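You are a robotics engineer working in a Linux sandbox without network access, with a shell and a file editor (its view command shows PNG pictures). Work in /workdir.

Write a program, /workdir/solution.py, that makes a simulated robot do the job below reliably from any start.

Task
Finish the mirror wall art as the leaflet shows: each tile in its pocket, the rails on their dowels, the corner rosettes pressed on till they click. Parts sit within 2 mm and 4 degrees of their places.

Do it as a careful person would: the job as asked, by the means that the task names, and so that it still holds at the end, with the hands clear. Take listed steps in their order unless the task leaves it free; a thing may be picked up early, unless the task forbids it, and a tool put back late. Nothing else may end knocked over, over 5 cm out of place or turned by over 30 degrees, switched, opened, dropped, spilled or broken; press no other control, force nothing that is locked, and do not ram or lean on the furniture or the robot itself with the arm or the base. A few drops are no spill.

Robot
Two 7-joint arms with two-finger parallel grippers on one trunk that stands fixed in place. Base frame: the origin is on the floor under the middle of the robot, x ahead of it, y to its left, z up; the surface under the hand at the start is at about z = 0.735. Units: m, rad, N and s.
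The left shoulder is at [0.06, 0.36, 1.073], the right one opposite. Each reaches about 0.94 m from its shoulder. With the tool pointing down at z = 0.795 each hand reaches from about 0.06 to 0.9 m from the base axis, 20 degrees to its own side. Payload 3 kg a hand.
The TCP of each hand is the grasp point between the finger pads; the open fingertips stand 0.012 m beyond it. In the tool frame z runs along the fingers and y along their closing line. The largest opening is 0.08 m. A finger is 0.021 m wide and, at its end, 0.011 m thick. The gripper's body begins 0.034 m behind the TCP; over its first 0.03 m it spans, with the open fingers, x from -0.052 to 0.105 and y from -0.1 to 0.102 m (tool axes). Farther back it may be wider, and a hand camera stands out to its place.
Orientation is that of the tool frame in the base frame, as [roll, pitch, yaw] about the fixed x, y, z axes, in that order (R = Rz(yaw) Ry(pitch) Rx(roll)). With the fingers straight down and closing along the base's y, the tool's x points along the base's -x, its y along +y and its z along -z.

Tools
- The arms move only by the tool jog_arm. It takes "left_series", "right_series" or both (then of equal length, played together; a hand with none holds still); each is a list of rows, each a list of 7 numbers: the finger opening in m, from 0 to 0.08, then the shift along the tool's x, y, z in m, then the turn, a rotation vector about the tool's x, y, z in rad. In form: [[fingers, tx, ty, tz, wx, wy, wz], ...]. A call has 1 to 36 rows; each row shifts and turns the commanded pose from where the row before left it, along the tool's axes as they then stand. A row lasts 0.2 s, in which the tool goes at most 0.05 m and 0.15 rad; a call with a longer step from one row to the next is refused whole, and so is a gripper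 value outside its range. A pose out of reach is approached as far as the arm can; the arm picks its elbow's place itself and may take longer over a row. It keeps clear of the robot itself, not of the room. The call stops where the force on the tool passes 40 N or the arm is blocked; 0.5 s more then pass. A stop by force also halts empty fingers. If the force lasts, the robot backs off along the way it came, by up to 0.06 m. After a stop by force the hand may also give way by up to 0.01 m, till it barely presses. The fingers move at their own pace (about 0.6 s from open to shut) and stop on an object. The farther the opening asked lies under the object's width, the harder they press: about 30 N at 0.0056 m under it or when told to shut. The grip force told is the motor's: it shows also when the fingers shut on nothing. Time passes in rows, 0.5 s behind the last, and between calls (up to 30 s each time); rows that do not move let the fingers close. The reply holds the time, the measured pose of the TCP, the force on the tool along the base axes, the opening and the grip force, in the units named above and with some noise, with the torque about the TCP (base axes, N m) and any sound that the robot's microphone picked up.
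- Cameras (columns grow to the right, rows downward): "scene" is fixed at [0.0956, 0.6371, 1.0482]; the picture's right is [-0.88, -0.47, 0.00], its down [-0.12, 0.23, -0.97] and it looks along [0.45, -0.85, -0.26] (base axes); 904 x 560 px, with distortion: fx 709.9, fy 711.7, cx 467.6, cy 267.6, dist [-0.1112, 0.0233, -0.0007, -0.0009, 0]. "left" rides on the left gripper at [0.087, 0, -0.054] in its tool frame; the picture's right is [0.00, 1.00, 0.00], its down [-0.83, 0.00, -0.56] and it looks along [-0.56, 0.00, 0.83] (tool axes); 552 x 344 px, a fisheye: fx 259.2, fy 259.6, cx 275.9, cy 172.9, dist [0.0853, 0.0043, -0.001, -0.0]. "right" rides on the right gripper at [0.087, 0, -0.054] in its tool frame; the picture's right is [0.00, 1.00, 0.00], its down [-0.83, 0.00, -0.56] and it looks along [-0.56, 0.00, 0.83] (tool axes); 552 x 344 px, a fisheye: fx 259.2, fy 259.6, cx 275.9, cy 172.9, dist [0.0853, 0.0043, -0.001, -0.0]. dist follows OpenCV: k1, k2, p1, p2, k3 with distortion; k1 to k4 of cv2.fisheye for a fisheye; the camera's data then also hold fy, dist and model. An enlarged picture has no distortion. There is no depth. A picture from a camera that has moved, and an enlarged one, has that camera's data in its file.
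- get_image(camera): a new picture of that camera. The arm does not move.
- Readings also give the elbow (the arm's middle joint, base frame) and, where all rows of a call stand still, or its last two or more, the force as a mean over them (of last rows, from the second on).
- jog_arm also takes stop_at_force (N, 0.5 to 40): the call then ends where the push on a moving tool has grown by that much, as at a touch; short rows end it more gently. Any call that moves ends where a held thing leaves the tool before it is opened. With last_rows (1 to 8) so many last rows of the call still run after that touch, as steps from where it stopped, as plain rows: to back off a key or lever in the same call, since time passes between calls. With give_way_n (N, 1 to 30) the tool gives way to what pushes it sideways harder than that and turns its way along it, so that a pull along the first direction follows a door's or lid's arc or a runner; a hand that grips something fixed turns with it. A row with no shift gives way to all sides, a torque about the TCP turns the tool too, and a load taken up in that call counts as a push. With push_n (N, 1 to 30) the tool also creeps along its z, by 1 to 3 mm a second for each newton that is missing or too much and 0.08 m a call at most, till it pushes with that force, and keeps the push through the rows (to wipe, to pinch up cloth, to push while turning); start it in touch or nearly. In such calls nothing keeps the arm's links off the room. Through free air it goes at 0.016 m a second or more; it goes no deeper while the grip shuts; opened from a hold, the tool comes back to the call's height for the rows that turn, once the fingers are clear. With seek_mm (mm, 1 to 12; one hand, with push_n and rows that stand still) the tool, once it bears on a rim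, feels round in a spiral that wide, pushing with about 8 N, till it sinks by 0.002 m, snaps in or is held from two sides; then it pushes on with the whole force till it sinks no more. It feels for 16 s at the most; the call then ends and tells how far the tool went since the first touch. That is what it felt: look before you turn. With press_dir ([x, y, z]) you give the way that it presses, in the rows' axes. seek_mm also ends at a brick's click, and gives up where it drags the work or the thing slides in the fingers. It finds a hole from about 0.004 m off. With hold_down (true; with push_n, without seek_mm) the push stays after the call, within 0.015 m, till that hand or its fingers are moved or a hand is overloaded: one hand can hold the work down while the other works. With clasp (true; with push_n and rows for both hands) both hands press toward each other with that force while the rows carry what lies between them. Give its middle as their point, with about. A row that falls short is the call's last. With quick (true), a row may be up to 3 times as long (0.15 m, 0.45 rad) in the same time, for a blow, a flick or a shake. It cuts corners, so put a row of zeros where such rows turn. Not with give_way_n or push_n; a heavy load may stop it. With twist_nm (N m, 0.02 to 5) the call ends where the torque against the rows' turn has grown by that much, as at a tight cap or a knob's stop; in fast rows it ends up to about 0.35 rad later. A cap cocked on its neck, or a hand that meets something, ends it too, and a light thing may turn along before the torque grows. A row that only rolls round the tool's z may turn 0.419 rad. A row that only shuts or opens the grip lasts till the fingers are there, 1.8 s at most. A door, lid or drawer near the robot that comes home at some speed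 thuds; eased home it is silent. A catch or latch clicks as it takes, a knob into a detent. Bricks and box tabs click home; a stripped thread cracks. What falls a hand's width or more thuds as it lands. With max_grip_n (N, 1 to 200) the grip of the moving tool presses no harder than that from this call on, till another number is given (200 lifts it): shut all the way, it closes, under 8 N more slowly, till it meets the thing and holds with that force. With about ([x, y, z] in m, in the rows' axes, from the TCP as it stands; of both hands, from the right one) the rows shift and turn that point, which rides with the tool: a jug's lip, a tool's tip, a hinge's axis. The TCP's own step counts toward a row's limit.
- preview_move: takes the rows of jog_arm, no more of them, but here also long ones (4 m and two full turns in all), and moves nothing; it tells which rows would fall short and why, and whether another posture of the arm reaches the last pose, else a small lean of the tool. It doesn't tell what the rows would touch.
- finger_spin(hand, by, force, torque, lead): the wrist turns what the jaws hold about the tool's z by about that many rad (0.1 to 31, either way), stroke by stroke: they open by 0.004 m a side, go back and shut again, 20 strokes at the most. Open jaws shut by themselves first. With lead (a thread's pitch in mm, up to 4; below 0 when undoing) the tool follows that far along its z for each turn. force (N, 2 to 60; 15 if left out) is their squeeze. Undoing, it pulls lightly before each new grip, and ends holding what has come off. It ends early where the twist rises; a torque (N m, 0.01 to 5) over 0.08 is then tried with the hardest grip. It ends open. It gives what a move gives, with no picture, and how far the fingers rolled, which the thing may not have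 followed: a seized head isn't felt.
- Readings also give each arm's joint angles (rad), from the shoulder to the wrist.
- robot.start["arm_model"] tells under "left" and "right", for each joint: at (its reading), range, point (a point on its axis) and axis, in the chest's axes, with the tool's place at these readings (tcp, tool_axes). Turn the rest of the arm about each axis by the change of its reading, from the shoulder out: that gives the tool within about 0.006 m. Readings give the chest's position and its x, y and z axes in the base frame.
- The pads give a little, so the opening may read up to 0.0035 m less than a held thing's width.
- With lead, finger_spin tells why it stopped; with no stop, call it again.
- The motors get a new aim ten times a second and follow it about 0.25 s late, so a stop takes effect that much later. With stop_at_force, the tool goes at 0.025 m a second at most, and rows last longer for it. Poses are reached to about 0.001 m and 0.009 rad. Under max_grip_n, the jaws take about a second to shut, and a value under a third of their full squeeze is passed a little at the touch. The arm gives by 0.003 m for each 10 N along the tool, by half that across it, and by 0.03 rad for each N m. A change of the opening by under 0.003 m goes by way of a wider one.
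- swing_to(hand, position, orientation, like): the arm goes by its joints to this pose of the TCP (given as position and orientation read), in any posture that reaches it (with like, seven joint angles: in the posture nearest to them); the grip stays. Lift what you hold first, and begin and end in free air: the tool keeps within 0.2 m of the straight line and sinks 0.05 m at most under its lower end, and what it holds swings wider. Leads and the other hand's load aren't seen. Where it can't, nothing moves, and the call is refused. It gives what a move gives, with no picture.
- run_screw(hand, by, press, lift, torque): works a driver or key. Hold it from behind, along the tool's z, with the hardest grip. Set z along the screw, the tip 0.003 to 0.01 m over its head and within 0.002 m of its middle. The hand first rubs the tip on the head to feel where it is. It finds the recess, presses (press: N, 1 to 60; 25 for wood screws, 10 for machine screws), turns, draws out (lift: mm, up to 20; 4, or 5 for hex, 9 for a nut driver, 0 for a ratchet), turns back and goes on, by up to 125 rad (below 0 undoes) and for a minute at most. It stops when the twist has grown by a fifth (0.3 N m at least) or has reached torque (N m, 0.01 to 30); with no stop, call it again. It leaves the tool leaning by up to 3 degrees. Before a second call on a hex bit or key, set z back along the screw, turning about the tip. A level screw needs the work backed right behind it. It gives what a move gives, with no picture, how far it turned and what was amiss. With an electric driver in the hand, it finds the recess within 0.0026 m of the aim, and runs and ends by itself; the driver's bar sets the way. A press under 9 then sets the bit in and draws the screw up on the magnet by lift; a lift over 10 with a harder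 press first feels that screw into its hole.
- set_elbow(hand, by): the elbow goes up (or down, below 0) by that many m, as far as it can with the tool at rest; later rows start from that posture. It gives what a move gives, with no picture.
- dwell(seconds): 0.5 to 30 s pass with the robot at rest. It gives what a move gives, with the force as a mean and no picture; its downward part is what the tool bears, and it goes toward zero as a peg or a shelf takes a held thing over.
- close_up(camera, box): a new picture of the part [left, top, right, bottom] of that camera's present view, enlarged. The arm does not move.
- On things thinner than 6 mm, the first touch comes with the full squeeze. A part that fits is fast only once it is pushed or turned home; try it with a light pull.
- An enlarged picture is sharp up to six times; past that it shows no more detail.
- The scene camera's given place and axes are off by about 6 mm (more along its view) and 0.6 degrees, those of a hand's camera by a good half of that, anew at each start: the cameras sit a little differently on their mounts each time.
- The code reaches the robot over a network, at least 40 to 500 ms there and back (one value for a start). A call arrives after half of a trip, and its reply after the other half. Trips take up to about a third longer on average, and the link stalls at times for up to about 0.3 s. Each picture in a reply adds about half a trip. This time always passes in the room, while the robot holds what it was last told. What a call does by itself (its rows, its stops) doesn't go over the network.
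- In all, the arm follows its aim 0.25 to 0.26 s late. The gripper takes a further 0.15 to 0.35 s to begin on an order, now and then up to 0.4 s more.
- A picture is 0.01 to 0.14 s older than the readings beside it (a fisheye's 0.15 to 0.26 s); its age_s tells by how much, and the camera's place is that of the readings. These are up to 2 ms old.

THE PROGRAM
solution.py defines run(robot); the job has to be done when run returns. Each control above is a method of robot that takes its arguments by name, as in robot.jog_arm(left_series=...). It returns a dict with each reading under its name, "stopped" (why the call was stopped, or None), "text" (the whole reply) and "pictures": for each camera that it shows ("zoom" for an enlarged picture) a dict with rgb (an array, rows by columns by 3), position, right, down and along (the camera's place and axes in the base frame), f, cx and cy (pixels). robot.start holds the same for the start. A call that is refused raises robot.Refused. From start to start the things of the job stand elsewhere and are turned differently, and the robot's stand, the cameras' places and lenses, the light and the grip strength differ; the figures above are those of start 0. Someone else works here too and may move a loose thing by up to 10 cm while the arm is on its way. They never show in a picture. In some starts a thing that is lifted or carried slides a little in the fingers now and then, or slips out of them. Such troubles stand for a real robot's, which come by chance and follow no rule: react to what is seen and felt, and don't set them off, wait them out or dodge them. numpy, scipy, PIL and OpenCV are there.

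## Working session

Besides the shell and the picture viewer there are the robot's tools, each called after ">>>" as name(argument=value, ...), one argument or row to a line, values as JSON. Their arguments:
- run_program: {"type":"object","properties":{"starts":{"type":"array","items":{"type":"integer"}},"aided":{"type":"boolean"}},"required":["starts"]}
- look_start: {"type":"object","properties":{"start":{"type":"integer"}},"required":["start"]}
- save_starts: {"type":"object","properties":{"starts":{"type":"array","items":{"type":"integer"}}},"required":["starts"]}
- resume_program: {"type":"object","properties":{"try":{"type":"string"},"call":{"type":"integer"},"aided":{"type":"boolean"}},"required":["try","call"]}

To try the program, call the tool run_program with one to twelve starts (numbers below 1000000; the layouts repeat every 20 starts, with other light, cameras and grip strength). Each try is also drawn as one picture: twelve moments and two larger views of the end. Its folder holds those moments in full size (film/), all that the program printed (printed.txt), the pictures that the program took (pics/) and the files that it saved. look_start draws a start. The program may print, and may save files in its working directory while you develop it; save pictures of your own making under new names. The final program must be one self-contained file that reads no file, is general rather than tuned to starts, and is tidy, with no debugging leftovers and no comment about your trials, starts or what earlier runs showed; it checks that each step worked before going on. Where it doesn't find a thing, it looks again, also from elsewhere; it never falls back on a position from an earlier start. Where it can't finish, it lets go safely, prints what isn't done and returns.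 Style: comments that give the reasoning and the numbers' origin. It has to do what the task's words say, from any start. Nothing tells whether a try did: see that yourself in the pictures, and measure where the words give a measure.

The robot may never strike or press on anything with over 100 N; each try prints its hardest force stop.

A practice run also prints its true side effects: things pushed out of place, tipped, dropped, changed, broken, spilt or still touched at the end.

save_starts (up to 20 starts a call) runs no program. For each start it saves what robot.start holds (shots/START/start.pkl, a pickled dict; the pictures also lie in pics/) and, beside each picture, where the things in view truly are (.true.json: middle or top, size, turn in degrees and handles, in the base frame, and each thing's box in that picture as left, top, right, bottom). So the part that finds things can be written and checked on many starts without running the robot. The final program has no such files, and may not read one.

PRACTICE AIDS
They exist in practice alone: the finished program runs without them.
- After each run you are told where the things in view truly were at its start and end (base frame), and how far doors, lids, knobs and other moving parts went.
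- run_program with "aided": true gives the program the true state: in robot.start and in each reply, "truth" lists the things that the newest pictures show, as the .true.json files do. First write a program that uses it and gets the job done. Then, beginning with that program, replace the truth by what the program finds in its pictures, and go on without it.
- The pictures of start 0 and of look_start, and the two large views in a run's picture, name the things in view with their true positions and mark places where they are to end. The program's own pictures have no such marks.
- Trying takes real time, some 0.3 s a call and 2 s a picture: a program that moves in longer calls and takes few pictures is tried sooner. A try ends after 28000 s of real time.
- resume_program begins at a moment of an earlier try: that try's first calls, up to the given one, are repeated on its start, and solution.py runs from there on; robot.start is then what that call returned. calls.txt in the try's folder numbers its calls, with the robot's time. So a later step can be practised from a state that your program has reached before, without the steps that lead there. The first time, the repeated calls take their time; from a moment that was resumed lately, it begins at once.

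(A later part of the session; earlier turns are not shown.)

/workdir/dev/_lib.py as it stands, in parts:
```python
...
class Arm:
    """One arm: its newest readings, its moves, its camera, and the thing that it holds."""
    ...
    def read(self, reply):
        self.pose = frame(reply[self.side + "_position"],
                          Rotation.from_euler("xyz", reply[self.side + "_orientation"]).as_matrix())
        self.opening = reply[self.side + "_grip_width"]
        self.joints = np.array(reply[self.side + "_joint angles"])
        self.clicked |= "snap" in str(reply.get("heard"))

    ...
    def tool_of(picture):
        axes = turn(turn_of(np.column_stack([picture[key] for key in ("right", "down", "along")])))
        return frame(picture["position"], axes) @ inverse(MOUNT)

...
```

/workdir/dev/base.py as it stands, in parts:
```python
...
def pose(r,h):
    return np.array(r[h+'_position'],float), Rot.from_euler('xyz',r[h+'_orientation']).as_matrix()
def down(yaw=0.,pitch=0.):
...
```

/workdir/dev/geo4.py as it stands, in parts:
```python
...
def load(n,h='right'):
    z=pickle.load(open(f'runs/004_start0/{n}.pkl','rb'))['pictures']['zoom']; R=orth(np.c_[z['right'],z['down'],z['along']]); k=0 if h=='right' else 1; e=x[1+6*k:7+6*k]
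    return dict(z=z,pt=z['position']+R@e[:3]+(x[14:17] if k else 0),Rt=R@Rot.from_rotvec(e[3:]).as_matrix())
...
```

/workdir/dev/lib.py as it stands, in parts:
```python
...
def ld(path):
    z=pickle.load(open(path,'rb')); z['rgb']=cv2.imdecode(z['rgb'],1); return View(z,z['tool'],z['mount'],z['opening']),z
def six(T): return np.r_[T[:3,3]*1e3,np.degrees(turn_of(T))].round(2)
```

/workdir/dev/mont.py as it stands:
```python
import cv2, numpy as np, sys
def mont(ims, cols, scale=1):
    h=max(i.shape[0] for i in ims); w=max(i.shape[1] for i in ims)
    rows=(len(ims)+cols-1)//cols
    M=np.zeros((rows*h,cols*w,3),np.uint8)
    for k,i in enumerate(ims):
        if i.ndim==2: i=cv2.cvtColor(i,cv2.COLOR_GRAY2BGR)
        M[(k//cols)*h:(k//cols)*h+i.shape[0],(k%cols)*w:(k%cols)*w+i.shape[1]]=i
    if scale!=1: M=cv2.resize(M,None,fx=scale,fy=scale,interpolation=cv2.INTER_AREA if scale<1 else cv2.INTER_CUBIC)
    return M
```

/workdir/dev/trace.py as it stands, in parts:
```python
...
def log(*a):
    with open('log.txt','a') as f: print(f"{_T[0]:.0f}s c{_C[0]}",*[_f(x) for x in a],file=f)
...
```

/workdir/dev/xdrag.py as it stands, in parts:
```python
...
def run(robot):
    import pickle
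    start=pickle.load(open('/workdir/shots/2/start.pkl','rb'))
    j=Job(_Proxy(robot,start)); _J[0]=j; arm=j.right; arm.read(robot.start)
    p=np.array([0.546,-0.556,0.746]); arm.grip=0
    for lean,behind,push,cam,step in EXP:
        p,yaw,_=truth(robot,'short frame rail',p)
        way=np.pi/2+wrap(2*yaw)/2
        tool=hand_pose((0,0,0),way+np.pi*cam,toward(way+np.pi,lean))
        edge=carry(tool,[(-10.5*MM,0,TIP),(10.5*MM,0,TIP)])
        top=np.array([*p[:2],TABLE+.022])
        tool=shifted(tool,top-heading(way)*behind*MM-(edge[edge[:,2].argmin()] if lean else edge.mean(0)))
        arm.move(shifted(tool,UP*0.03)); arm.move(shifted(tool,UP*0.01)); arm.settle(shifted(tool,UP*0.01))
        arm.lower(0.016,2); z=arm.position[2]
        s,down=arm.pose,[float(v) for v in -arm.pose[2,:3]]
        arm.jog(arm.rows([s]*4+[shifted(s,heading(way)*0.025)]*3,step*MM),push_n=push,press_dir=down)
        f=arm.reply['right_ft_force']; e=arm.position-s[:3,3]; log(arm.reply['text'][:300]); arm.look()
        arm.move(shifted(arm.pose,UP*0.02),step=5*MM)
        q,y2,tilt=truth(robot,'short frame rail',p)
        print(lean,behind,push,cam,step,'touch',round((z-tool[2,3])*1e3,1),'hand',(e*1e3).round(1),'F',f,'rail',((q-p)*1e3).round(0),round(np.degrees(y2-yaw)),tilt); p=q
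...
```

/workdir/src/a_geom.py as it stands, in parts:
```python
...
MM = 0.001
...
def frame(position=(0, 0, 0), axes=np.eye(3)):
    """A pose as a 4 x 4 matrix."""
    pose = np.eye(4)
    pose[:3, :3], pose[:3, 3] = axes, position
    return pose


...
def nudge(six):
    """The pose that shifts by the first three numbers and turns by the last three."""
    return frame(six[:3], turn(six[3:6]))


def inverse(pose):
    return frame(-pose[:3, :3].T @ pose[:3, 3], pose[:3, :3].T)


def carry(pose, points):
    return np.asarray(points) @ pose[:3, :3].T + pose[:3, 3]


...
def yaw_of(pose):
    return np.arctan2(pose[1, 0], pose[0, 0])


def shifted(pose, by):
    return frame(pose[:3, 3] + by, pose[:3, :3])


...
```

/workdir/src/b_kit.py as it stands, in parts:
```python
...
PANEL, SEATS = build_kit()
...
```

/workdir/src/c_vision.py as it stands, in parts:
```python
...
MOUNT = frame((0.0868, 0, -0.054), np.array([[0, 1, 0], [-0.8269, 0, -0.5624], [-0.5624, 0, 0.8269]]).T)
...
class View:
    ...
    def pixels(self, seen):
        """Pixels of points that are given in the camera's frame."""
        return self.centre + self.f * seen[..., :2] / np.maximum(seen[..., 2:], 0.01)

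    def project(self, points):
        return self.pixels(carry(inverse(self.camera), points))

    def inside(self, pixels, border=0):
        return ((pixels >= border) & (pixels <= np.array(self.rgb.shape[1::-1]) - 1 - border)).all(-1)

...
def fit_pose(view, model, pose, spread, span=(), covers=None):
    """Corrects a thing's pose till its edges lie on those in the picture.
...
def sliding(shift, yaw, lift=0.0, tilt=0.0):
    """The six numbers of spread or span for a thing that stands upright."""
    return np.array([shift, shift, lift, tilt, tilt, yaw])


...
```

```bash
cd /workdir; cat dev/trace.py; cat dev/lib.py; cat dev/mkd.sh dev/lg.sh dev/xtruth.py; ls runs/034_start49 | head -50
```

```text
# ======== development tracing (not part of the final program)
import pickle,time
_T=[0.0]; _N=[0]; _C=[0]
def _f(x):
    if isinstance(x,np.ndarray): return (np.r_[x[:3,3]*1e3,np.degrees(yaw_of(x))].round(1).tolist() if x.shape==(4,4) else x.round(3).tolist())
    if isinstance(x,(float,np.floating)): return round(float(x),3)
    if isinstance(x,Thing): return f"<{x.shape and x.shape.name} {x.match:.2f} {x.spot[:2].round(3).tolist()}>"
    if isinstance(x,Seat): return f"seat{SEATS.index(x)}"
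    if isinstance(x,Shape): return x.name
    if isinstance(x,Arm): return x.side
    if isinstance(x,View): return f"v{x.n}"
    if isinstance(x,Model): return 'panel'
    if isinstance(x,(list,tuple)): return [_f(y) for y in x[:7]]
    if isinstance(x,Solid): return 's'
    return x
def log(*a):
    with open('log.txt','a') as f: print(f"{_T[0]:.0f}s c{_C[0]}",*[_f(x) for x in a],file=f)
def six(T): return np.r_[T[:3,3]*1e3,np.degrees(turn_of(T))].round(1).tolist()
_look=Arm.look
def look(self,points=None):
    v=_look(self,points); _N[0]+=1; v.n=_N[0]; _C[0]+=1
    pickle.dump(dict(rgb=cv2.imencode('.png',v.rgb.astype(np.uint8))[1],f=v.f,cx=v.centre[0]+.5,cy=v.centre[1]+.5,tool=v.tool,mount=v.mount,opening=v.opening,held=self.held if self.load else None,panel=_J[0].panel,filled=[SEATS.index(s) for s in _J[0].filled]),open(f'v{v.n}.pkl','wb'))
    return v
Arm.look=look
_read=Arm.read
def read(self,reply):
    _read(self,reply); _T[0]=reply['time']; self.reply=reply
    if reply.get('truth'): _TR[0]=reply['truth']
    if reply is not self.robot.start: _C[0]+=1
    if reply.get('stopped') and 'changed by as much' not in reply['stopped']: log('   STOP',reply['stopped'][:150],self.pose,self.opening)
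    with open('joints.txt','a') as f: print(_C[0],round(_T[0]),self.side,_f(self.pose),reply[self.side+'_joint angles'],reply[self.side+'_elbow'],file=f)
    if reply.get('heard'): log('   heard',reply['heard'])
_TR=[None]
Arm.read=read
_cf=Arm.can_follow
def can_follow(self,goals):
    rob=self.robot; got=[]
    class P:
        Refused=rob.Refused
        def preview_move(s,**k):
            try: r=rob.preview_move(**k)
            except Exception as e: got.append(str(e)); raise
            got.append(r['text']); return r
    self.robot=P()
    try: r=_cf(self,goals)
    finally: self.robot=rob
    _C[0]+=1
    if not r: log('   cannot follow',self.side,goals[-1],got[0][:260].replace('\n',' '))
    return r
Arm.can_follow=can_follow
_lower=Arm.lower
def lower(self,depth,force,step=MM):
    z=self.position[2]; r=_lower(self,depth,force,step); log('    lower',round(depth*1e3,1),force,'->',r,round((z-self.position[2])*1e3,1),self.reply[self.side+'_ft_force']); return r
Arm.lower=lower
_fit=fit_pose; _Q=[0]
def fit_pose(view,model,pose,*a,**k):
    p,m=_fit(view,model,pose,*a,**k)
    if not _Q[0]: log('    fit',view,model,m,six(inverse(pose)@p))
    return p,m
_search=search
def search(*a,**k):
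    _Q[0]+=1
    try: return _search(*a,**k)
    finally: _Q[0]-=1
_J=[None]
def _wrap(name,before=True,after=None):
    old=getattr(Job,name)
    def new(self,*a,**k):
        _J[0]=self
        if before: log(name,*a)
        try: r=old(self,*a,**k)
        except Trouble as t:
            if name in('mount_next','survey','free_hands'): log('TROUBLE',str(t))
            raise
        if after: after(self,r,*a)
        return r
    setattr(Job,name,new)
def _dump(j,r):
    log(' room',j.room.front,j.room.end,len(j.room.leaflets),j.panel,' '.join(_f(t) for t in j.things if t.match>0.4),len(j.things))
    pickle.dump(dict(panel=j.panel,end=j.room.end,inland=np.packbits(j.room.inland),leaflets=[l.corners for l in j.room.leaflets],things=[([(m,s.name,p) for m,s,p in t.guesses],t.solid.corners) for t in j.things]),open(f'survey{j.surveys}.pkl','wb'))
_wrap('survey',after=_dump); _wrap('mount_next',False); _wrap('free_hands',False)
_wrap('inspect',False,lambda j,r,t:log(' inspect',f'v{_N[0]}',t,t.settled,t.pose if t.pose is not None else '',[(round(float(m),2),s.name) for m,s,_ in t.guesses[1:2]]))
_wrap('calibrate',False,lambda j,r,a:log(' mount',a,six(inverse(MOUNT)@a.mount)))
_wrap('take',after=lambda j,r,arm,*a:log('  held',six(arm.held)[:3],'lean',np.linalg.norm(yaw_and_lean(arm.pose)[1]),arm.opening,arm.reply[arm.side+'_grip_force']))
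_wrap('push_home',False,lambda j,r,a,seat,goal:log('  push',r,six(inverse(goal)@a.pose@a.held)))
_wrap('check',False,lambda j,r,*a:log('  check',j.filled[-1:],r))
for _n in ('insert','set_down','drag'): _wrap(_n)

def _state(j):
    def arm(a): return dict(mount=None if a.mount is MOUNT else a.mount,offset=a.offset,reply={k:v for k,v in a.reply.items() if k!='pictures'},grip=a.grip)
    r=j.room
    return dict(start={k:v for k,v in j.arms[0].robot.start.items()},panel=j.panel,filled=[SEATS.index(s) for s in j.filled],surveys=j.surveys,working=j.working.side,
        left=arm(j.arms[1]),right=arm(j.arms[0]),room={k:(np.packbits(v) if getattr(v,'dtype',0)==bool else v) for k,v in r.__dict__.items() if k not in('wall','slab','leaflets')},
        leaflets=[l.corners for l in r.leaflets],wall=r.wall.corners,
        things=[([(m,s.name,p) for m,s,p in t.guesses],t.solid.corners,t.settled,t.looks,t.match,t.shape and t.shape.name,t.pose) for t in j.things],c=_C[0],n=_N[0])
_mn=Job.mount_next
def _mount_next(self):
    s=_state(self)
    if not os.path.exists('start.pkl'): pickle.dump(s['start'],open('start.pkl','wb'))
    del s['start']; pickle.dump(s,open(f'state{_C[0]}.pkl','wb')); log('state',len(self.filled))
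    return _mn(self)
import os
Job.mount_next=_mount_next
_sw=Arm.swing
def swing(self,stage,posture):
    q=self.joints; _sw(self,stage,posture); log('   swing',np.round(q,1).tolist(),'->',np.round(self.joints,1).tolist(),'off',np.abs(self.joints-posture).max())
Arm.swing=swing
_re=Arm.raise_elbow
def raise_elbow(self):
    q=self.joints; _re(self); log('   RAISE ELBOW',np.round(q,1).tolist(),'->',np.round(self.joints,1).tolist())
Arm.raise_elbow=raise_elbow
_fo=Job.follow
_lw=Job.leeway; _LW=[1]
def leeway(self,arm,way,postures=None):
    r=_lw(self,arm,way,postures); _LW[0]=np.max(r); return r
Job.leeway=leeway
def follow(self,arm,goal,rest=2):
    _fo(self,arm,goal,rest)
    if _LW[0]<0.003: log('   follow leeway',_LW[0],arm.joints.round(1),'miss',np.linalg.norm(arm.position-goal[:3,3])*1e3)
Job.follow=follow

_park=Job.park
def park(self,arm): log('  park',arm); _park(self,arm)
Job.park=park
import glob,os,sys,pickle
_src=''.join(open(f).read() for f in sorted(glob.glob('/workdir/src/[a-y]_*.py')))
open('/workdir/dev/_lib.py','w').write(_src)
from _lib import *
import sv
from mont import mont
def mk(z,mount=None):
    cam=frame(z['position'],turn(turn_of(np.c_[z['right'],z['down'],z['along']])))
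    return View(z,cam@inverse(MOUNT),MOUNT.copy() if mount is None else mount,0.08)
def draw(view,items,scale=1):
    im=cv2.resize(view.rgb[:,:,::-1].astype(np.uint8),None,fx=scale,fy=scale,interpolation=cv2.INTER_CUBIC)
    for model,pose,*c in items:
        for e in (view.project(carry(pose,view.open_edges(model,pose)))+.5)*scale-.5:
            a,b=e[0]*.7+e[1]*.3,e[0]*.3+e[1]*.7
            cv2.line(im,tuple(np.rint(a*16).astype(int)),tuple(np.rint(b*16).astype(int)),c[0] if c else (0,0,255),1,cv2.LINE_AA,4)
    return im[::-1,::-1].copy()
STARTS=[0,1,3,8,22,24,25,26,27,29,31,32,33,34,35,36]
def ld(path):
    z=pickle.load(open(path,'rb')); z['rgb']=cv2.imdecode(z['rgb'],1); return View(z,z['tool'],z['mount'],z['opening']),z
def six(T): return np.r_[T[:3,3]*1e3,np.degrees(turn_of(T))].round(2)
#!/bin/bash
# development build: program + tracing (+ optional extra file)
cat /workdir/src/[a-y]_*.py /workdir/dev/trace.py ${1:+/workdir/dev/$1.py} > /workdir/solution.py && python3 -c "import ast;ast.parse(open('/workdir/solution.py').read())"
#!/bin/bash
# short log of the runs with this prefix
for d in /workdir/runs/$1*; do echo == $(basename $d); grep -v "fit \|lower\|state\|mount\|held\| room \|insert\|inspect\|check .* True\|heard snap" $d/log.txt | cut -c1-${2:-170}; done
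_drag=Job.drag
def drag(self,arm,thing,tool,opening,shift):
    def truth():
        r=arm.robot.get_image(camera='scene'); c=[t for t in r.get('truth',[]) if thing.shape.kind in t['name']]
        if not c: return None
        t=min(c,key=lambda t:apart(t['centre'],thing.spot)); return t['centre'],t['yaw'],t['tilt']
    log('lean',np.linalg.norm(yaw_and_lean(tool)[1]),self.margin(hand_solids(tool,opening),self.obstacles(thing))*1e3,truth()); _drag(self,arm,thing,tool,opening,shift); log('  dragged',truth())
Job.drag=drag
calls.txt
film.png
joints.txt
log.txt
printed.txt
solution.py
start.pkl
state161.pkl
state188.pkl
state210.pkl
state236.pkl
state277.pkl
state307.pkl
state352.pkl
state379.pkl
state426.pkl
state465.pkl
state494.pkl
state500.pkl
state521.pkl
state530.pkl
state551.pkl
state561.pkl
state582.pkl
state596.pkl
state642.pkl
state742.pkl
state769.pkl
state832.pkl
state848.pkl
state870.pkl
state878.pkl
state901.pkl
state921.pkl
state945.pkl
state974.pkl
survey10.pkl
survey5.pkl
survey6.pkl
survey7.pkl
survey8.pkl
survey9.pkl
v1.pkl
v10.pkl
v100.pkl
v101.pkl
v102.pkl
v103.pkl
v104.pkl
v105.pkl
```

```bash
cd /workdir; head -70 runs/034_start49/log.txt | cut -c1-220
```

```text
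0s c0 survey
0s c0   park left
25s c16     fit v7 panel 0.933 [-1.8, -2.2, 3.6, 0.1, -0.1, -0.2]
25s c16     fit v7 panel 0.749 [1.9, 2.2, 3.7, -0.1, 0.2, -0.2]
30s c19     fit v8 panel 0.936 [7.9, 2.8, 2.2, -0.0, 0.2, 0.0]
36s c22     fit v9 panel 0.879 [0.1, -0.4, 1.8, 0.2, -0.1, -0.1]
40s c25     fit v10 panel 0.907 [1.7, 0.6, 4.7, 0.2, -0.2, 0.0]
46s c28     fit v11 panel 0.917 [-2.9, 5.6, 3.9, -0.1, -0.3, 0.0]
46s c28  mount right [-3.1, 4.7, 4.6, 0.1, 0.2, -0.3]
46s c28   park right
58s c32     fit v12 panel 0.904 [0.8, -1.5, 3.5, 0.1, 0.3, 0.2]
63s c35     fit v13 panel 0.867 [0.6, -0.5, 3.5, -0.3, 0.2, 0.2]
68s c38     fit v14 panel 0.881 [-0.7, 0.6, 2.8, -0.3, -0.3, 0.2]
73s c41     fit v15 panel 0.886 [0.3, -0.8, 3.0, -0.3, -0.1, 0.1]
73s c41 TROUBLE the left camera's views of the panel do not agree
73s c41 survey
73s c41   park left
105s c57     fit v22 panel 0.916 [0.4, 0.1, 0.0, 0.0, -0.0, 0.1]
105s c57     fit v22 panel 0.729 [-0.3, -0.1, 0.0, -0.0, 0.0, 0.1]
105s c57     fit v22 panel 0.915 [-0.1, -0.1, 0.0, 0.0, -0.0, -0.0]
105s c57   park right
115s c61     fit v23 panel 0.904 [0.9, -1.2, 3.4, 0.0, 0.3, 0.2]
121s c64     fit v24 panel 0.881 [1.0, -0.2, 3.3, -0.3, 0.2, 0.2]
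126s c67     fit v25 panel 0.877 [-0.6, 0.6, 3.0, -0.3, -0.3, 0.2]
131s c70     fit v26 panel 0.885 [0.5, -0.6, 3.1, -0.3, -0.1, 0.1]
131s c70 TROUBLE the left camera's views of the panel do not agree
131s c70 survey
131s c70   park left
164s c86     fit v33 panel 0.927 [0.7, 0.1, -0.0, 0.0, -0.0, 0.1]
164s c86     fit v33 panel 0.741 [-0.6, -0.1, 0.0, -0.0, 0.0, 0.1]
164s c86     fit v33 panel 0.927 [0.3, 0.0, -0.0, 0.0, -0.0, 0.0]
164s c86   park right
176s c89    swing [1.6, -0.8, -1.2, 2.5, -0.8, 1.2, 0.5] -> [0.3, -0.3, -0.0, 2.5, -0.0, 0.9, -1.2] off 0.014
180s c92     fit v34 panel 0.906 [0.6, -1.3, 3.4, 0.1, 0.3, 0.2]
186s c95     fit v35 panel 0.871 [0.6, -0.3, 3.4, -0.3, 0.2, 0.2]
191s c98     fit v36 panel 0.883 [-1.1, 0.6, 2.9, -0.3, -0.3, 0.2]
196s c101     fit v37 panel 0.892 [0.2, -0.5, 3.0, -0.3, -0.0, 0.1]
196s c101 TROUBLE the left camera's views of the panel do not agree
196s c101 survey
196s c101   park left
228s c117     fit v44 panel 0.92 [0.8, 0.2, 0.0, 0.0, -0.0, 0.1]
228s c117     fit v44 panel 0.727 [-0.7, -0.3, 0.0, -0.0, 0.0, 0.1]
228s c117     fit v44 panel 0.921 [0.1, 0.2, 0.0, 0.0, -0.0, -0.0]
228s c117   park right
238s c121     fit v45 panel 0.903 [0.3, -1.6, 3.3, 0.0, 0.3, 0.2]
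244s c124     fit v46 panel 0.869 [0.4, -0.5, 3.4, -0.3, 0.2, 0.2]
249s c127     fit v47 panel 0.876 [-1.0, 0.5, 3.0, -0.2, -0.3, 0.2]
254s c130     fit v48 panel 0.885 [-0.1, -0.8, 3.0, -0.3, -0.0, 0.2]
254s c130 TROUBLE the left camera's views of the panel do not agree
254s c130 survey
254s c130   park left
286s c146     fit v55 panel 0.924 [0.4, 0.0, 0.0, 0.0, -0.0, 0.1]
286s c146     fit v55 panel 0.735 [-0.4, -0.1, 0.0, -0.0, 0.0, 0.1]
286s c146     fit v55 panel 0.924 [-0.3, -0.2, 0.0, 0.0, -0.0, 0.0]
286s c146   park right
298s c149    swing [1.4, -0.7, -1.1, 2.5, -0.7, 1.1, 0.4] -> [0.3, -0.3, -0.0, 2.5, -0.0, 0.9, -1.2] off 0.016
302s c152     fit v56 panel 0.903 [0.6, -1.4, 3.4, 0.1, 0.3, 0.2]
308s c155     fit v57 panel 0.87 [0.8, -0.3, 3.6, -0.3, 0.2, 0.2]
313s c158     fit v58 panel 0.881 [-0.4, 0.6, 2.9, -0.2, -0.3, 0.2]
317s c161     fit v59 panel 0.892 [0.2, -0.6, 3.1, -0.3, -0.0, 0.2]
317s c161  mount left [0.9, -3.5, 2.6, -0.4, -0.1, 0.2]
317s c161  room 0.261 -0.638 4 [436.8, -237.7, 735.0, -89.9] <silver tile 57 x 20 0.78 [0.538, 0.132]> <long rail 0.98 [0.416, -0.422]> <black tile 61 x 30 0.56 [0.36, 0.055]> <silver tile 53 x 30 0.71 [0.33, 0.163]> <lo
317s c161 state 0
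342s c164  inspect v60 <black tile 61 x 30 0.70 [0.592, 0.054]> True [592.0, 54.3, 735.0, 39.5] [[0.56, 'silver tile 50 x 30']]
347s c167  inspect v61 <silver tile 53 x 30 0.69 [0.328, 0.162]> True [328.3, 162.3, 734.8, -111.2] [[0.46, 'black tile 55 x 24']]
347s c168 take left <black tile 61 x 30 0.70 [0.592, 0.054]> [0.0, 0.0, 18.2, 180.0] 0.042
354s c170     fit v62 black tile 61 x 30 0.02 [0.1, -0.0, 0.0, -0.0, -0.0, 0.0]
354s c170 TROUBLE the black tile 61 x 30 has been moved
358s c172 survey
358s c172   park left
```

```bash
cd /workdir/dev; cat > an38.py <<'EOF'
from lib import *
import sys
np.set_printoptions(suppress=True,linewidth=150)
def sight(d,ns):
    out=[]
    for n in ns:
        v,z=ld(f'{d}/v{n}.pkl'); v.mount=MOUNT
        p,m=fit_pose(v,PANEL,z['panel'],sliding(0.01,0.05,0.01,0.02),sliding(0.015,0.03,0.016)); out.append((v,p))
    return out,z['panel']
def cal(S,panel,free):
    marks=PANEL.edges[::12,0]
    def unpack(x): return MOUNT@nudge(x[:6]), panel@nudge(x[6:12]*free)
    def err(x):
        m,p=unpack(x); w=[x/np.repeat([4*MM,0.01,1,1],3)]
        for v,pose in S:
            seen=v.project(carry(pose,marks)); pr=v.pixels(carry(inverse(v.tool@m)@p,marks)); w.append((pr-seen)[v.inside(seen)].ravel())
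        return np.concatenate(w)
    r=least_squares(err,np.zeros(12),x_scale=MM); m,p=unpack(r.x)
    return six(inverse(MOUNT)@m), six(p), round(float(np.sqrt(np.mean(r.fun[12:]**2))),2)
for d in sorted(glob.glob('/workdir/runs/03[1-4]*')):
    L=open(d+'/log.txt').read().split('\n')
    st=pickle.load(open(d+'/start.pkl','rb'))
    offs=[(np.array(st[s+'_position'])-Arm.tool_of(st['pictures'][s])[:3,3])*1e3 for s in('right','left')]
    print(os.path.basename(d),'offsets',np.round(offs,1).tolist())
    R,_=sight(d,[8,9,10,11]); Lf,P=sight(d,[12,13,14,15])
    print('  R xy  ',*cal(R,P,np.array([1,1,0,0,0,1])))
    print('  R xyz ',*cal(R,P,np.array([1,1,1,0,0,1])))
    print('  L fix ',*cal(Lf,P,np.zeros(6)))
    print('  L xyz ',*cal(Lf,P,np.array([1,1,1,0,0,1])))
EOF
python3 an38.py 2>&1 | head -70
```

```text
031_start12 offsets [[-0.3, -0.1, -0.5], [1.1, -0.7, 2.0]]
  R xy   [-1.36 -0.76  4.93  0.12  0.29 -0.21] [ 345.94 -179.88  735.      0.      0.    -88.11] 0.15
  R xyz  [-1.37 -0.61  4.77  0.14  0.29 -0.21] [ 345.95 -179.9   735.17    0.      0.    -88.11] 0.15
  L fix  [-2.28  3.1  -4.1   0.06 -0.14 -0.46] [ 345.94 -179.88  735.      0.      0.    -88.11] 0.25
  L xyz  [-2.31  2.48 -3.62 -0.03 -0.17 -0.25] [ 345.68 -180.03  734.51    0.      0.    -88.32] 0.13
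031_start6 offsets [[-0.4, -0.3, -0.2], [0.9, -0.2, 2.3]]
  R xy   [ 2.51 -2.55  2.2   0.24  0.17 -0.51] [ 339.86 -179.49  735.     -0.     -0.    -91.18] 0.11
  R xyz  [ 2.53 -2.92  2.61  0.19  0.17 -0.5 ] [ 339.83 -179.44  734.54   -0.     -0.    -91.19] 0.08
  L fix  [-0.07 -1.06 -2.59 -0.12  0.29 -0.04] [ 339.86 -179.49  735.     -0.     -0.    -91.18] 0.29
  L xyz  [-0.09 -0.66 -2.92 -0.09  0.27 -0.1 ] [ 339.87 -179.77  735.49   -0.     -0.    -91.12] 0.12
032_start18 offsets [[-0.4, -0.1, -0.1], [0.8, 0.9, 2.0]]
  R xy   [-0.26 -2.79  0.93 -0.27 -0.08  0.2 ] [ 348.41 -229.33  735.     -0.     -0.    -90.96] 0.08
  R xyz  [-0.26 -2.98  1.13 -0.29 -0.08  0.2 ] [ 348.39 -229.3   734.78   -0.     -0.    -90.96] 0.07
  L fix  [-0.58 -1.45 -5.74  0.18 -0.14 -0.13] [ 348.41 -229.33  735.     -0.     -0.    -90.96] 0.31
  L xyz  [-0.6  -1.31 -5.62  0.19 -0.11 -0.34] [ 348.75 -229.37  734.91   -0.     -0.    -90.73] 0.1
032_start4 offsets [[-0.0, -0.1, 0.2], [-0.7, 0.8, 1.5]]
  R xy   [-1.22 -2.74  4.51  0.11  0.05  0.07] [ 354.94 -243.1   735.      0.      0.    -86.81] 0.24
  R xyz  [-1.21 -2.85  4.63  0.09  0.05  0.07] [ 354.93 -243.08  734.87    0.      0.    -86.81] 0.24
  L fix  [ 4.22  2.39 -2.89 -0.05 -0.24  0.04] [ 354.94 -243.1   735.      0.      0.    -86.81] 0.45
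  L xyz  [ 4.07  2.41 -2.33 -0.04 -0.26 -0.02] [ 354.85 -243.63  734.63    0.      0.    -86.75] 0.16
033_start18 offsets [[-0.4, -0.1, -0.1], [0.8, 0.9, 2.0]]
  R xy   [-0.76 -2.65  0.88 -0.25  0.04 -0.02] [ 348.41 -229.34  735.     -0.     -0.    -90.72] 0.21
  R xyz  [-0.75 -2.87  1.14 -0.28  0.04 -0.03] [ 348.39 -229.31  734.73   -0.     -0.    -90.72] 0.21
  L fix  [-1.01 -1.34 -5.75  0.21 -0.05 -0.35] [ 348.41 -229.34  735.     -0.     -0.    -90.72] 0.36
  L xyz  [-0.42 -1.15 -5.79  0.2  -0.15 -0.25] [ 348.84 -229.39  735.1    -0.     -0.    -90.83] 0.13
033_start4 offsets [[-0.0, -0.1, 0.2], [-0.7, 0.8, 1.5]]
  R xy   [-1.31 -2.8   4.52  0.09  0.06  0.05] [ 354.94 -243.13  735.      0.      0.    -86.78] 0.23
  R xyz  [-1.31 -2.76  4.47  0.1   0.06  0.05] [ 354.94 -243.13  735.05    0.      0.    -86.78] 0.23
  L fix  [ 4.11  2.44 -2.88 -0.04 -0.23  0.03] [ 354.94 -243.13  735.      0.      0.    -86.78] 0.42
  L xyz  [ 4.    2.45 -2.41 -0.03 -0.26 -0.01] [ 354.85 -243.63  734.71    0.      0.    -86.75] 0.15
034_start42 offsets [[-0.6, 0.2, -0.2], [0.7, -1.0, 2.3]]
  R xy   [-2.64 -0.6  -2.61 -0.15  0.14 -0.  ] [ 520.51 -245.86  735.     -0.     -0.    -91.06] 0.18
  R xyz  [-2.62 -1.18 -2.   -0.22  0.15 -0.01] [ 520.48 -245.78  734.32   -0.     -0.    -91.05] 0.14
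  L fix  [ 2.26  0.79 -6.3  -0.24 -0.14 -0.33] [ 520.51 -245.86  735.     -0.     -0.    -91.06] 0.26
  L xyz  [ 2.73  0.75 -6.44 -0.25 -0.21 -0.08] [ 520.64 -245.62  735.08   -0.     -0.    -91.33] 0.14
034_start48 offsets [[-0.1, 0.4, -0.2], [-0.7, -1.1, 1.8]]
  R xy   [-3.46 -3.3  -1.84  0.02  0.1   0.04] [ 554.98 -289.    735.      0.      0.    -87.86] 0.13
  R xyz  [-3.44 -3.61 -1.5  -0.02  0.11  0.04] [ 554.97 -288.96  734.63    0.      0.    -87.87] 0.11
  L fix  [ 2.09 -2.32  4.13 -0.01  0.14 -0.1 ] [ 554.98 -289.    735.      0.      0.    -87.86] 0.24
  L xyz  [ 2.86 -3.1   5.24 -0.04 -0.02  0.15] [ 555.01 -289.2   733.76    0.      0.    -88.18] 0.16
034_start49 offsets [[0.9, -0.3, 0.4], [1.1, 0.0, 1.9]]
  R xy   [-3.15  4.69  4.58  0.14  0.2  -0.25] [ 436.87 -237.74  735.      0.      0.    -89.88] 0.18
  R xyz  [-3.17  5.21  4.01  0.21  0.2  -0.26] [ 436.91 -237.81  735.61    0.      0.    -89.87] 0.15
  L fix  [ 0.79 -3.25  2.56 -0.31 -0.07  0.21] [ 436.87 -237.74  735.      0.      0.    -89.88] 0.92
  L xyz  [-0.48 -3.68  2.61 -0.29  0.1   0.04] [ 435.77 -237.9   734.91    0.      0.    -89.69] 0.13
034_start51 offsets [[0.0, 0.0, 0.2], [-1.1, -0.1, 1.9]]
  R xy   [ 3.34 -0.85  2.55  0.03  0.04 -0.13] [ 361.43 -189.56  735.      0.      0.    -87.63] 0.14
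  R xyz  [ 3.33 -0.61  2.28  0.06  0.04 -0.13] [ 361.45 -189.59  735.3     0.      0.    -87.63] 0.13
  L fix  [-2.65  0.94  4.4  -0.11  0.22 -0.36] [ 361.43 -189.56  735.      0.      0.    -87.63] 0.26
  L xyz  [-2.67  0.98  4.45 -0.11  0.19 -0.3 ] [ 361.3  -189.8   735.05    0.      0.    -87.7 ] 0.11
034_start53 offsets [[-0.3, -0.1, 0.0], [-1.2, -0.8, 2.0]]
  R xy   [-0.88  0.31 -2.2  -0.08 -0.18  0.03] [ 350.19 -175.3   735.      0.      0.    -89.98] 0.12
  R xyz  [-0.9   0.69 -2.61 -0.04 -0.18  0.03] [ 350.23 -175.35  735.46    0.      0.    -89.98] 0.1
  L fix  [ 0.74 -0.62 -0.2  -0.19 -0.04  0.06] [ 350.19 -175.3   735.      0.      0.    -89.98] 0.19
  L xyz  [ 0.85 -0.66 -0.15 -0.19 -0.05  0.14] [ 350.26 -175.13  734.88   -0.     -0.    -90.06] 0.1
034_start54 offsets [[-0.2, 0.2, -0.3], [-1.1, 0.8, 1.7]]
  R xy   [ 2.5  -2.89 -2.64 -0.05 -0.15  0.05] [ 375.08 -179.16  735.     -0.     -0.    -90.21] 0.16
  R xyz  [ 2.55 -3.53 -1.95 -0.13 -0.15  0.08] [ 375.03 -179.08  734.24   -0.     -0.    -90.23] 0.1
  L fix  [ 1.7   0.97  5.16  0.26 -0.25  0.2 ] [ 375.08 -179.16  735.     -0.     -0.    -90.21] 0.46
  L xyz  [ 1.41  1.11  5.01  0.28 -0.24  0.16] [ 374.76 -179.44  735.24   -0.     -0.    -90.17] 0.27
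```

```bash
cd /workdir/dev; cat > an39.py <<'EOF'
from lib import *
import re,ast
np.set_printoptions(suppress=True,linewidth=150)
for d in sorted(glob.glob('/workdir/runs/034*')):
    st=pickle.load(open(d+'/start.pkl','rb'))
    offs={s:(np.array(st[s+'_position'])-Arm.tool_of(st['pictures'][s])[:3,3])*1e3 for s in('right','left')}
    J=[]
    for l in open(d+'/joints.txt'):
        a=l.split(' ',3); J.append((int(a[0]),a[2],ast.literal_eval(a[3].split(']')[0]+']')))
    rows={'left':[],'right':[]}
    P=np.array([j[2] for j in J])
    for f in glob.glob(d+'/v*.pkl'):
        z=pickle.load(open(f,'rb')); t=z['tool'][:3,3]*1e3
        dist=np.linalg.norm(P[:,:3]-t,axis=1); i=dist.argmin()
        if (dist<6).sum()==1: rows[J[i][1]].append(np.r_[P[i,:3]-t,t,P[i,3]])
    print(os.path.basename(d))
    for s in rows:
        r=np.array(rows[s]); print('  ',s,len(r),'start off',offs[s].round(1),'reading-view.tool mean',r[:,:3].mean(0).round(2),'sd',r[:,:3].std(0).round(2),' true offset',(offs[s]+r[:,:3].mean(0)).round(2))
EOF
python3 an39.py 2>&1 | head -70
```

```text
034_start42
   left 10 start off [ 0.7 -1.   2.3] reading-view.tool mean [ 0.09 -0.19 -0.1 ] sd [0.16 0.18 0.16]  true offset [ 0.76 -1.14  2.24]
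   right 78 start off [-0.6  0.2 -0.2] reading-view.tool mean [ 0.24 -0.1   0.  ] sd [0.16 0.16 0.14]  true offset [-0.39  0.06 -0.24]
034_start48
   left 12 start off [-0.7 -1.1  1.8] reading-view.tool mean [-0.05  0.06  0.2 ] sd [0.2  0.17 0.14]  true offset [-0.79 -1.02  2.04]
   right 73 start off [-0.1  0.4 -0.2] reading-view.tool mean [-0.02 -0.18  0.05] sd [0.21 0.18 0.17]  true offset [-0.16  0.23 -0.12]
034_start49
   left 2 start off [1.1 0.  1.9] reading-view.tool mean [0.02 0.28 0.19] sd [0.04 0.18 0.1 ]  true offset [1.14 0.29 2.13]
   right 121 start off [ 0.9 -0.3  0.4] reading-view.tool mean [-0.27  0.38  0.03] sd [0.56 0.61 0.22]  true offset [0.66 0.06 0.48]
034_start51
   left 41 start off [-1.1 -0.1  1.9] reading-view.tool mean [ 0.11  0.1  -0.24] sd [0.15 0.14 0.15]  true offset [-0.97  0.01  1.68]
   right 41 start off [0.  0.  0.2] reading-view.tool mean [ 0.12  0.1  -0.17] sd [0.16 0.16 0.15]  true offset [0.13 0.11 0.05]
034_start53
   left 33 start off [-1.2 -0.8  2. ] reading-view.tool mean [ 0.24  0.11 -0.06] sd [0.17 0.16 0.16]  true offset [-0.95 -0.69  1.97]
   right 50 start off [-0.3 -0.1  0. ] reading-view.tool mean [ 0.34  0.33 -0.06] sd [0.21 0.18 0.17]  true offset [ 0.05  0.2  -0.04]
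034_start54
   left 29 start off [-1.1  0.8  1.7] reading-view.tool mean [0.53 0.08 0.14] sd [0.2  0.17 0.22]  true offset [-0.53  0.93  1.85]
   right 49 start off [-0.2  0.2 -0.3] reading-view.tool mean [ 0.32 -0.36  0.19] sd [0.18 0.19 0.16]  true offset [ 0.07 -0.15 -0.09]
```

```bash
cd /workdir/dev; cat > an39.py <<'EOF'
from lib import *
import re,ast
np.set_printoptions(suppress=True,linewidth=150)
for d in sorted(glob.glob('/workdir/runs/03[1-4]*')):
    st=pickle.load(open(d+'/start.pkl','rb'))
    offs={s:(np.array(st[s+'_position'])-Arm.tool_of(st['pictures'][s])[:3,3])*1e3 for s in('right','left')}
    J=[]
    for l in open(d+'/joints.txt'):
        a=l.split(' ',3); J.append((int(a[0]),a[2],ast.literal_eval(a[3].split(']')[0]+']')))
    rows={'left':[],'right':[]}
    P=np.array([j[2] for j in J])
    for f in glob.glob(d+'/v*.pkl'):
        z=pickle.load(open(f,'rb')); t=z['tool'][:3,3]*1e3
        dist=np.linalg.norm(P[:,:3]-t,axis=1); i=dist.argmin()
        if (dist<5).sum()==1: rows[J[i][1]].append((P[i,:3]-t+offs[J[i][1]],z['tool'][:3,:3],(P[i,3]-np.degrees(yaw_of(z['tool']))+180)%360-180))
    print(os.path.basename(d),st['chest position'])
    for s in rows:
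        if len(rows[s])<6: continue
        A=np.vstack([np.c_[np.eye(3),r[1]] for r in rows[s]]); b=np.concatenate([r[0] for r in rows[s]])
        x=np.linalg.lstsq(A,b,rcond=None)[0]
        print('  ',s,len(rows[s]),'world',x[:3].round(2),'tool',x[3:].round(2),'res',(A@x-b).std().round(2),'yaw',np.mean([r[2] for r in rows[s]]).round(2))
EOF
python3 an39.py 2>&1 | head -70; python3 - <<'EOF'
import pickle,numpy as np
st=pickle.load(open('/workdir/runs/034_start49/start.pkl','rb'))
print(st['text'][:1500]); 
for s in('left','right'): print({k:v for k,v in st['pictures'][s].items() if k!='rgb'})
EOF
```

```text
031_start12 [0.0, -0.0, 1.073]
   left 22 world [ 1.27 -0.62  1.85] tool [ 0.18 -0.08 -0.4 ] res 0.14 yaw -0.03
   right 74 world [-0.37 -0.13 -0.71] tool [ 0.15 -0.01 -0.38] res 0.16 yaw -0.01
031_start6 [0.0, -0.0001, 1.0729]
   left 35 world [1.22 0.26 1.09] tool [ 0.29 -0.07 -0.85] res 0.16 yaw -0.03
   right 74 world [-0.04 -0.26 -0.53] tool [ 0.21 -0.04 -0.54] res 0.15 yaw -0.05
032_start18 [-0.0, -0.0001, 1.0729]
   left 25 world [0.79 0.76 1.4 ] tool [ 0.11  0.02 -0.51] res 0.12 yaw 0.0
   right 60 world [-0.1  -0.2  -0.56] tool [ 0.22 -0.01 -0.42] res 0.14 yaw 0.01
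032_start4 [0.0001, 0.0, 1.0731]
   left 43 world [-0.41  0.94  1.27] tool [ 0.15 -0.   -0.27] res 0.15 yaw 0.0
   right 53 world [ 0.1  -0.12 -0.42] tool [ 0.21  0.07 -0.35] res 0.17 yaw 0.02
033_start18 [-0.0, -0.0001, 1.0729]
   left 7 world [0.74 0.62 0.9 ] tool [ 0.3   0.12 -1.01] res 0.13 yaw 0.02
   right 41 world [-0.13 -0.21 -0.62] tool [ 0.17 -0.01 -0.49] res 0.15 yaw 0.01
033_start4 [0.0001, 0.0, 1.0731]
   left 10 world [-0.38  0.92  1.1 ] tool [ 0.13 -0.02 -0.49] res 0.15 yaw 0.01
   right 47 world [ 0.04 -0.16 -0.43] tool [ 0.17  0.09 -0.43] res 0.15 yaw 0.01
034_start42 [-0.0002, -0.0, 1.0731]
   left 10 world [ 0.7  -1.27  1.2 ] tool [ 0.23  0.13 -1.03] res 0.14 yaw -0.02
   right 83 world [-0.33  0.09 -0.57] tool [ 0.14 -0.03 -0.32] res 0.14 yaw 0.0
034_start48 [0.0001, 0.0, 1.0729]
   left 13 world [-0.59 -1.19  1.13] tool [ 0.36 -0.04 -0.9 ] res 0.12 yaw -0.03
   right 79 world [-0.1   0.3  -0.69] tool [ 0.25 -0.04 -0.55] res 0.17 yaw -0.01
034_start49 [-0.0001, 0.0001, 1.0731]
   right 133 world [-0.11 -0.18 -0.68] tool [-0.9  -0.03 -1.36] res 0.15 yaw -0.02
034_start51 [0.0001, -0.0001, 1.073]
   left 42 world [-0.96  0.01  1.13] tool [ 0.13 -0.04 -0.54] res 0.14 yaw 0.0
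   right 41 world [ 0.14  0.12 -0.4 ] tool [ 0.15 -0.02 -0.44] res 0.14 yaw 0.0
034_start53 [0.0, -0.0001, 1.073]
   left 36 world [-0.88 -0.72  1.62] tool [ 0.18 -0.06 -0.33] res 0.14 yaw -0.05
   right 51 world [ 0.07  0.25 -0.53] tool [ 0.19 -0.04 -0.47] res 0.17 yaw -0.05
034_start54 [0.0002, 0.0, 1.0729]
   left 33 world [-0.46  0.91  1.48] tool [ 0.21 -0.09 -0.35] res 0.16 yaw -0.01
   right 50 world [ 0.11 -0.13 -0.6 ] tool [ 0.22 -0.01 -0.48] res 0.16 yaw 0.0
time: 0.0
left_position: [0.6105, 0.0141, 1.0036]
left_orientation: [3.142, 0.0, -3.141]
left_ft_force: [0.2, -0.2, 0.1]
left_wrist_torque: [0.0, 0.0, 0.0]
left_grip_width: 0.0799
left_grip_force: 0.0
left_joint angles: [0.473, 0.37, 0.099, 1.745, -0.042, 1.03, 0.588]
left_elbow: [0.2285, 0.2641, 1.3363]
right_position: [0.4375, -0.4442, 0.9966]
right_orientation: [-3.142, 0.0, -3.141]
right_ft_force: [0.2, -0.7, 0.5]
right_wrist_torque: [0.02, 0.03, 0.0]
right_grip_width: 0.0799
right_grip_force: 0.1
right_joint angles: [-0.236, -0.389, 0.017, 2.684, 0.009, 0.846, -0.227]
right_elbow: [0.0184, -0.348, 1.3979]
chest position: [-0.0001, 0.0001, 1.0731]
chest axes: [[1.0, 0.0004, 0.0], [-0.0004, 1.0, 0.0], [0.0, 0.0, 1.0]]
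{'position': array([0.5226, 0.014 , 1.0557]), 'right': array([-1.e-03,  1.e+00,  1.e-04]), 'down': array([8.271e-01, 7.000e-04, 5.620e-01]), 'along': array([ 5.620e-01,  6.000e-04, -8.271e-01]), 'f': 259.2, 'cx': 275.9, 'cy': 172.9, 'fy': 259.6, 'dist': array([ 0.0853,  0.0043, -0.001 , -0.    ]), 'model': 'fisheye', 'age_s': 0.258}
{'position': array([ 0.3498, -0.444 ,  1.0502]), 'right': array([-1.1e-03,  1.0e+00,  5.0e-04]), 'down': array([8.271e-01, 5.000e-04, 5.619e-01]), 'along': array([ 0.5619,  0.001 , -0.8271]), 'f': 259.2, 'cx': 275.9, 'cy': 172.9, 'fy': 259.6, 'dist': array([ 0.0853,  0.0043, -0.001 , -0.    ]), 'model': 'fisheye', 'age_s': 0.217}
```

```bash
cd /workdir/dev; cat > an40.py <<'EOF'
from lib import *
import re,ast,copy
np.set_printoptions(suppress=True,linewidth=170)
def cal(S,panel,free):
    marks=PANEL.edges[::12,0]
    def unpack(x): return MOUNT@nudge(x[:6]), panel@nudge(x[6:12]*free)
    def err(x):
        m,p=unpack(x); w=[x/np.repeat([4*MM,0.01,1,1],3)]
        for v,tool,pose in S:
            seen=v.project(carry(pose,marks)); pr=v.pixels(carry(inverse(tool@m)@p,marks)); w.append((pr-seen)[v.inside(seen)].ravel())
        return np.concatenate(w)
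    r=least_squares(err,np.zeros(12),x_scale=MM); m,p=unpack(r.x)
    return m,p,round(float(np.sqrt(np.mean(r.fun[12:]**2))),2)
for d in sorted(glob.glob('/workdir/runs/03[1-4]*')):
    st=pickle.load(open(d+'/start.pkl','rb'))
    offs={s:(np.array(st[s+'_position'])-Arm.tool_of(st['pictures'][s])[:3,3]) for s in('right','left')}
    J=[]
    for l in open(d+'/joints.txt'):
        a=l.split(' ',3); J.append((int(a[0]),a[2],ast.literal_eval(a[3].split(']')[0]+']')))
    P=np.array([j[2] for j in J])[:,:3]*MM; C=np.array([j[0] for j in J])
    rows={'left':[],'right':[]}
    for f in glob.glob(d+'/v*.pkl'):
        z=pickle.load(open(f,'rb')); t=z['tool'][:3,3]
        dist=np.linalg.norm(P-t,axis=1); i=dist.argmin()
        if (dist<5*MM).sum()==1: rows[J[i][1]].append((P[i]-t,z['tool'][:3,:3]))
    X={}
    for s in rows:
        A=np.vstack([np.c_[np.eye(3),r[1]] for r in rows[s]]); b=np.concatenate([r[0] for r in rows[s]]); X[s]=np.linalg.lstsq(A,b,rcond=0.02)[0]
    print(os.path.basename(d))
    panel={}
    for s,ns in(('right',[8,9,10,11]),('left',[12,13,14,15])):
        S={'best':[],'read':[],'now':[]}
        for n in ns:
            v,z=ld(f'{d}/v{n}.pkl'); v.mount=MOUNT
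            p,m=fit_pose(v,PANEL,z['panel'],sliding(0.01,0.05,0.01,0.02),sliding(0.015,0.03,0.016))
            i=np.flatnonzero(np.linalg.norm(P-v.tool[:3,3],axis=1)<5*MM)[0]
            S['best'].append((v,shifted(v.tool,X[s][:3]+v.tool[:3,:3]@X[s][3:]),p)); S['read'].append((v,frame(P[i],v.tool[:3,:3]),p)); S['now'].append((v,v.tool,p))
        out={}
        for k in S:
            out[k]=cal(S[k],z['panel'],np.array([1,1,0,0,0,1]))
            if s=='right': panel[k]=out[k][1]
            elif k!='best': out[k+'K']=cal(S[k],panel[k],np.zeros(6))
        tip=carry(inverse(out['best'][0]),(0,0,0.045))
        print('  ',s,' '.join(f"{k} {((carry(o[0],tip)-(0,0,0.045))*1e3).round(1)} e{o[2]}" for k,o in out.items() if k!='best'), 'panelL-R',((out['read'][1]-panel['read'])[:2,3]*1e3).round(1))
EOF
python3 an40.py 2>&1 | head -70
```

```text
031_start12
   right read [-0.   0.3 -0.1] e0.15 now [ 0.2 -0.  -0.2] e0.15 panelL-R [0. 0.]
   left read [ 0.1 -0.1  0. ] e0.14 readK [ 0.1 -0.2  0.1] e0.19 now [ 0.2 -0.1 -0.2] e0.15 nowK [ 0.1  0.  -0.3] e0.25 panelL-R [0.1 0.1]
031_start6
   right read [0.2 0.2 0.1] e0.15 now [ 0.2 -0.  -0.1] e0.11 panelL-R [0. 0.]
   left read [-0.2  0.2 -0.1] e0.17 readK [-0.2  0.2 -0.1] e0.17 now [ 0.3 -0.1  0.4] e0.15 nowK [ 0.4 -0.1  0.3] e0.29 panelL-R [0. 0.]
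032_start18
   right read [0.1 0.1 0. ] e0.12 now [0.2 0.  0.1] e0.08 panelL-R [0. 0.]
   left read [-0.1  0.  -0. ] e0.11 readK [-0.1  0.2 -0. ] e0.17 now [-0.  -0.   0.1] e0.1 nowK [ 0.2 -0.1  0.2] e0.31 panelL-R [-0.1 -0.1]
032_start4
   right read [ 0.  -0.1  0.1] e0.18 now [0.2 0.1 0.4] e0.24 panelL-R [0. 0.]
   left read [0.2 0.1 0.1] e0.16 readK [0.3 0.1 0.1] e0.2 now [ 0.1 -0.  -0. ] e0.17 nowK [ 0.3  0.1 -0.1] e0.45 panelL-R [ 0.1 -0.1]
033_start18
   right read [-0.2  0.3 -0. ] e0.28 now [0.2 0.  0.1] e0.21 panelL-R [0. 0.]
   left read [ 0.2  0.1 -0.1] e0.08 readK [ 0.1  0.1 -0. ] e0.11 now [0.1 0.  0.1] e0.13 nowK [ 0.3 -0.3  0.1] e0.36 panelL-R [0.  0.1]
033_start4
   right read [-0.1  0.   0. ] e0.19 now [0.2 0.1 0.3] e0.23 panelL-R [0. 0.]
   left read [0.3 0.1 0.1] e0.16 readK [0.4 0.2 0.1] e0.2 now [ 0.1 -0.  -0.1] e0.16 nowK [ 0.3  0.1 -0.2] e0.42 panelL-R [ 0.1 -0.1]
034_start42
   right read [ 0.3 -0.   0.1] e0.11 now [ 0.1 -0.   0. ] e0.18 panelL-R [0. 0.]
   left read [-0.1 -0.5  0. ] e0.18 readK [-0.1 -0.4  0. ] e0.2 now [0.  0.  0.1] e0.14 nowK [-0.  -0.2  0.1] e0.26 panelL-R [-0.1  0. ]
034_start48
   right read [-0.1 -0.1  0.1] e0.18 now [ 0.2 -0.   0. ] e0.13 panelL-R [0. 0.]
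   left read [-0.2 -0.3 -0. ] e0.4 readK [-0.2 -0.3 -0.1] e0.44 now [ 0.4 -0.  -0.2] e0.19 nowK [ 0.5 -0.4 -0.2] e0.24 panelL-R [-0.2 -0.2]
034_start49
   right read [ 0.  -0.1 -0. ] e0.2 now [-0.9  0.  -0.1] e0.18 panelL-R [0. 0.]
   left read [ 2.  -2.7  0.4] e0.21 readK [ 2.  -2.5  0.4] e0.22 now [ 2.3 -2.5  0.5] e0.13 nowK [ 1.9 -1.6  0.3] e0.92 panelL-R [-0.  0.]
034_start51
   right read [-0.1  0.3  0. ] e0.15 now [0.2 0.  0.2] e0.14 panelL-R [0. 0.]
   left read [0.1 0.2 0.1] e0.13 readK [0.  0.2 0. ] e0.15 now [-0.  -0.1  0.2] e0.11 nowK [ 0.  -0.   0.2] e0.26 panelL-R [-0.1  0.1]
034_start53
   right read [-0.1  0.1 -0. ] e0.19 now [ 0.2 -0.   0.1] e0.12 panelL-R [0. 0.]
   left read [-0.   0.1  0. ] e0.1 readK [0. 0. 0.] e0.17 now [ 0.2 -0.1  0.1] e0.1 nowK [ 0.2 -0.2  0.2] e0.19 panelL-R [ 0.1 -0.1]
034_start54
   right read [ 0.2 -0.5  0. ] e0.19 now [ 0.2  0.  -0.1] e0.16 panelL-R [0. 0.]
   left read [-0.1 -0.2 -0. ] e0.14 readK [-0.1 -0.2 -0. ] e0.14 now [ 0.2 -0.1 -0.1] e0.27 nowK [ 0.2  0.2 -0.2] e0.46 panelL-R [-0.  0.]
```

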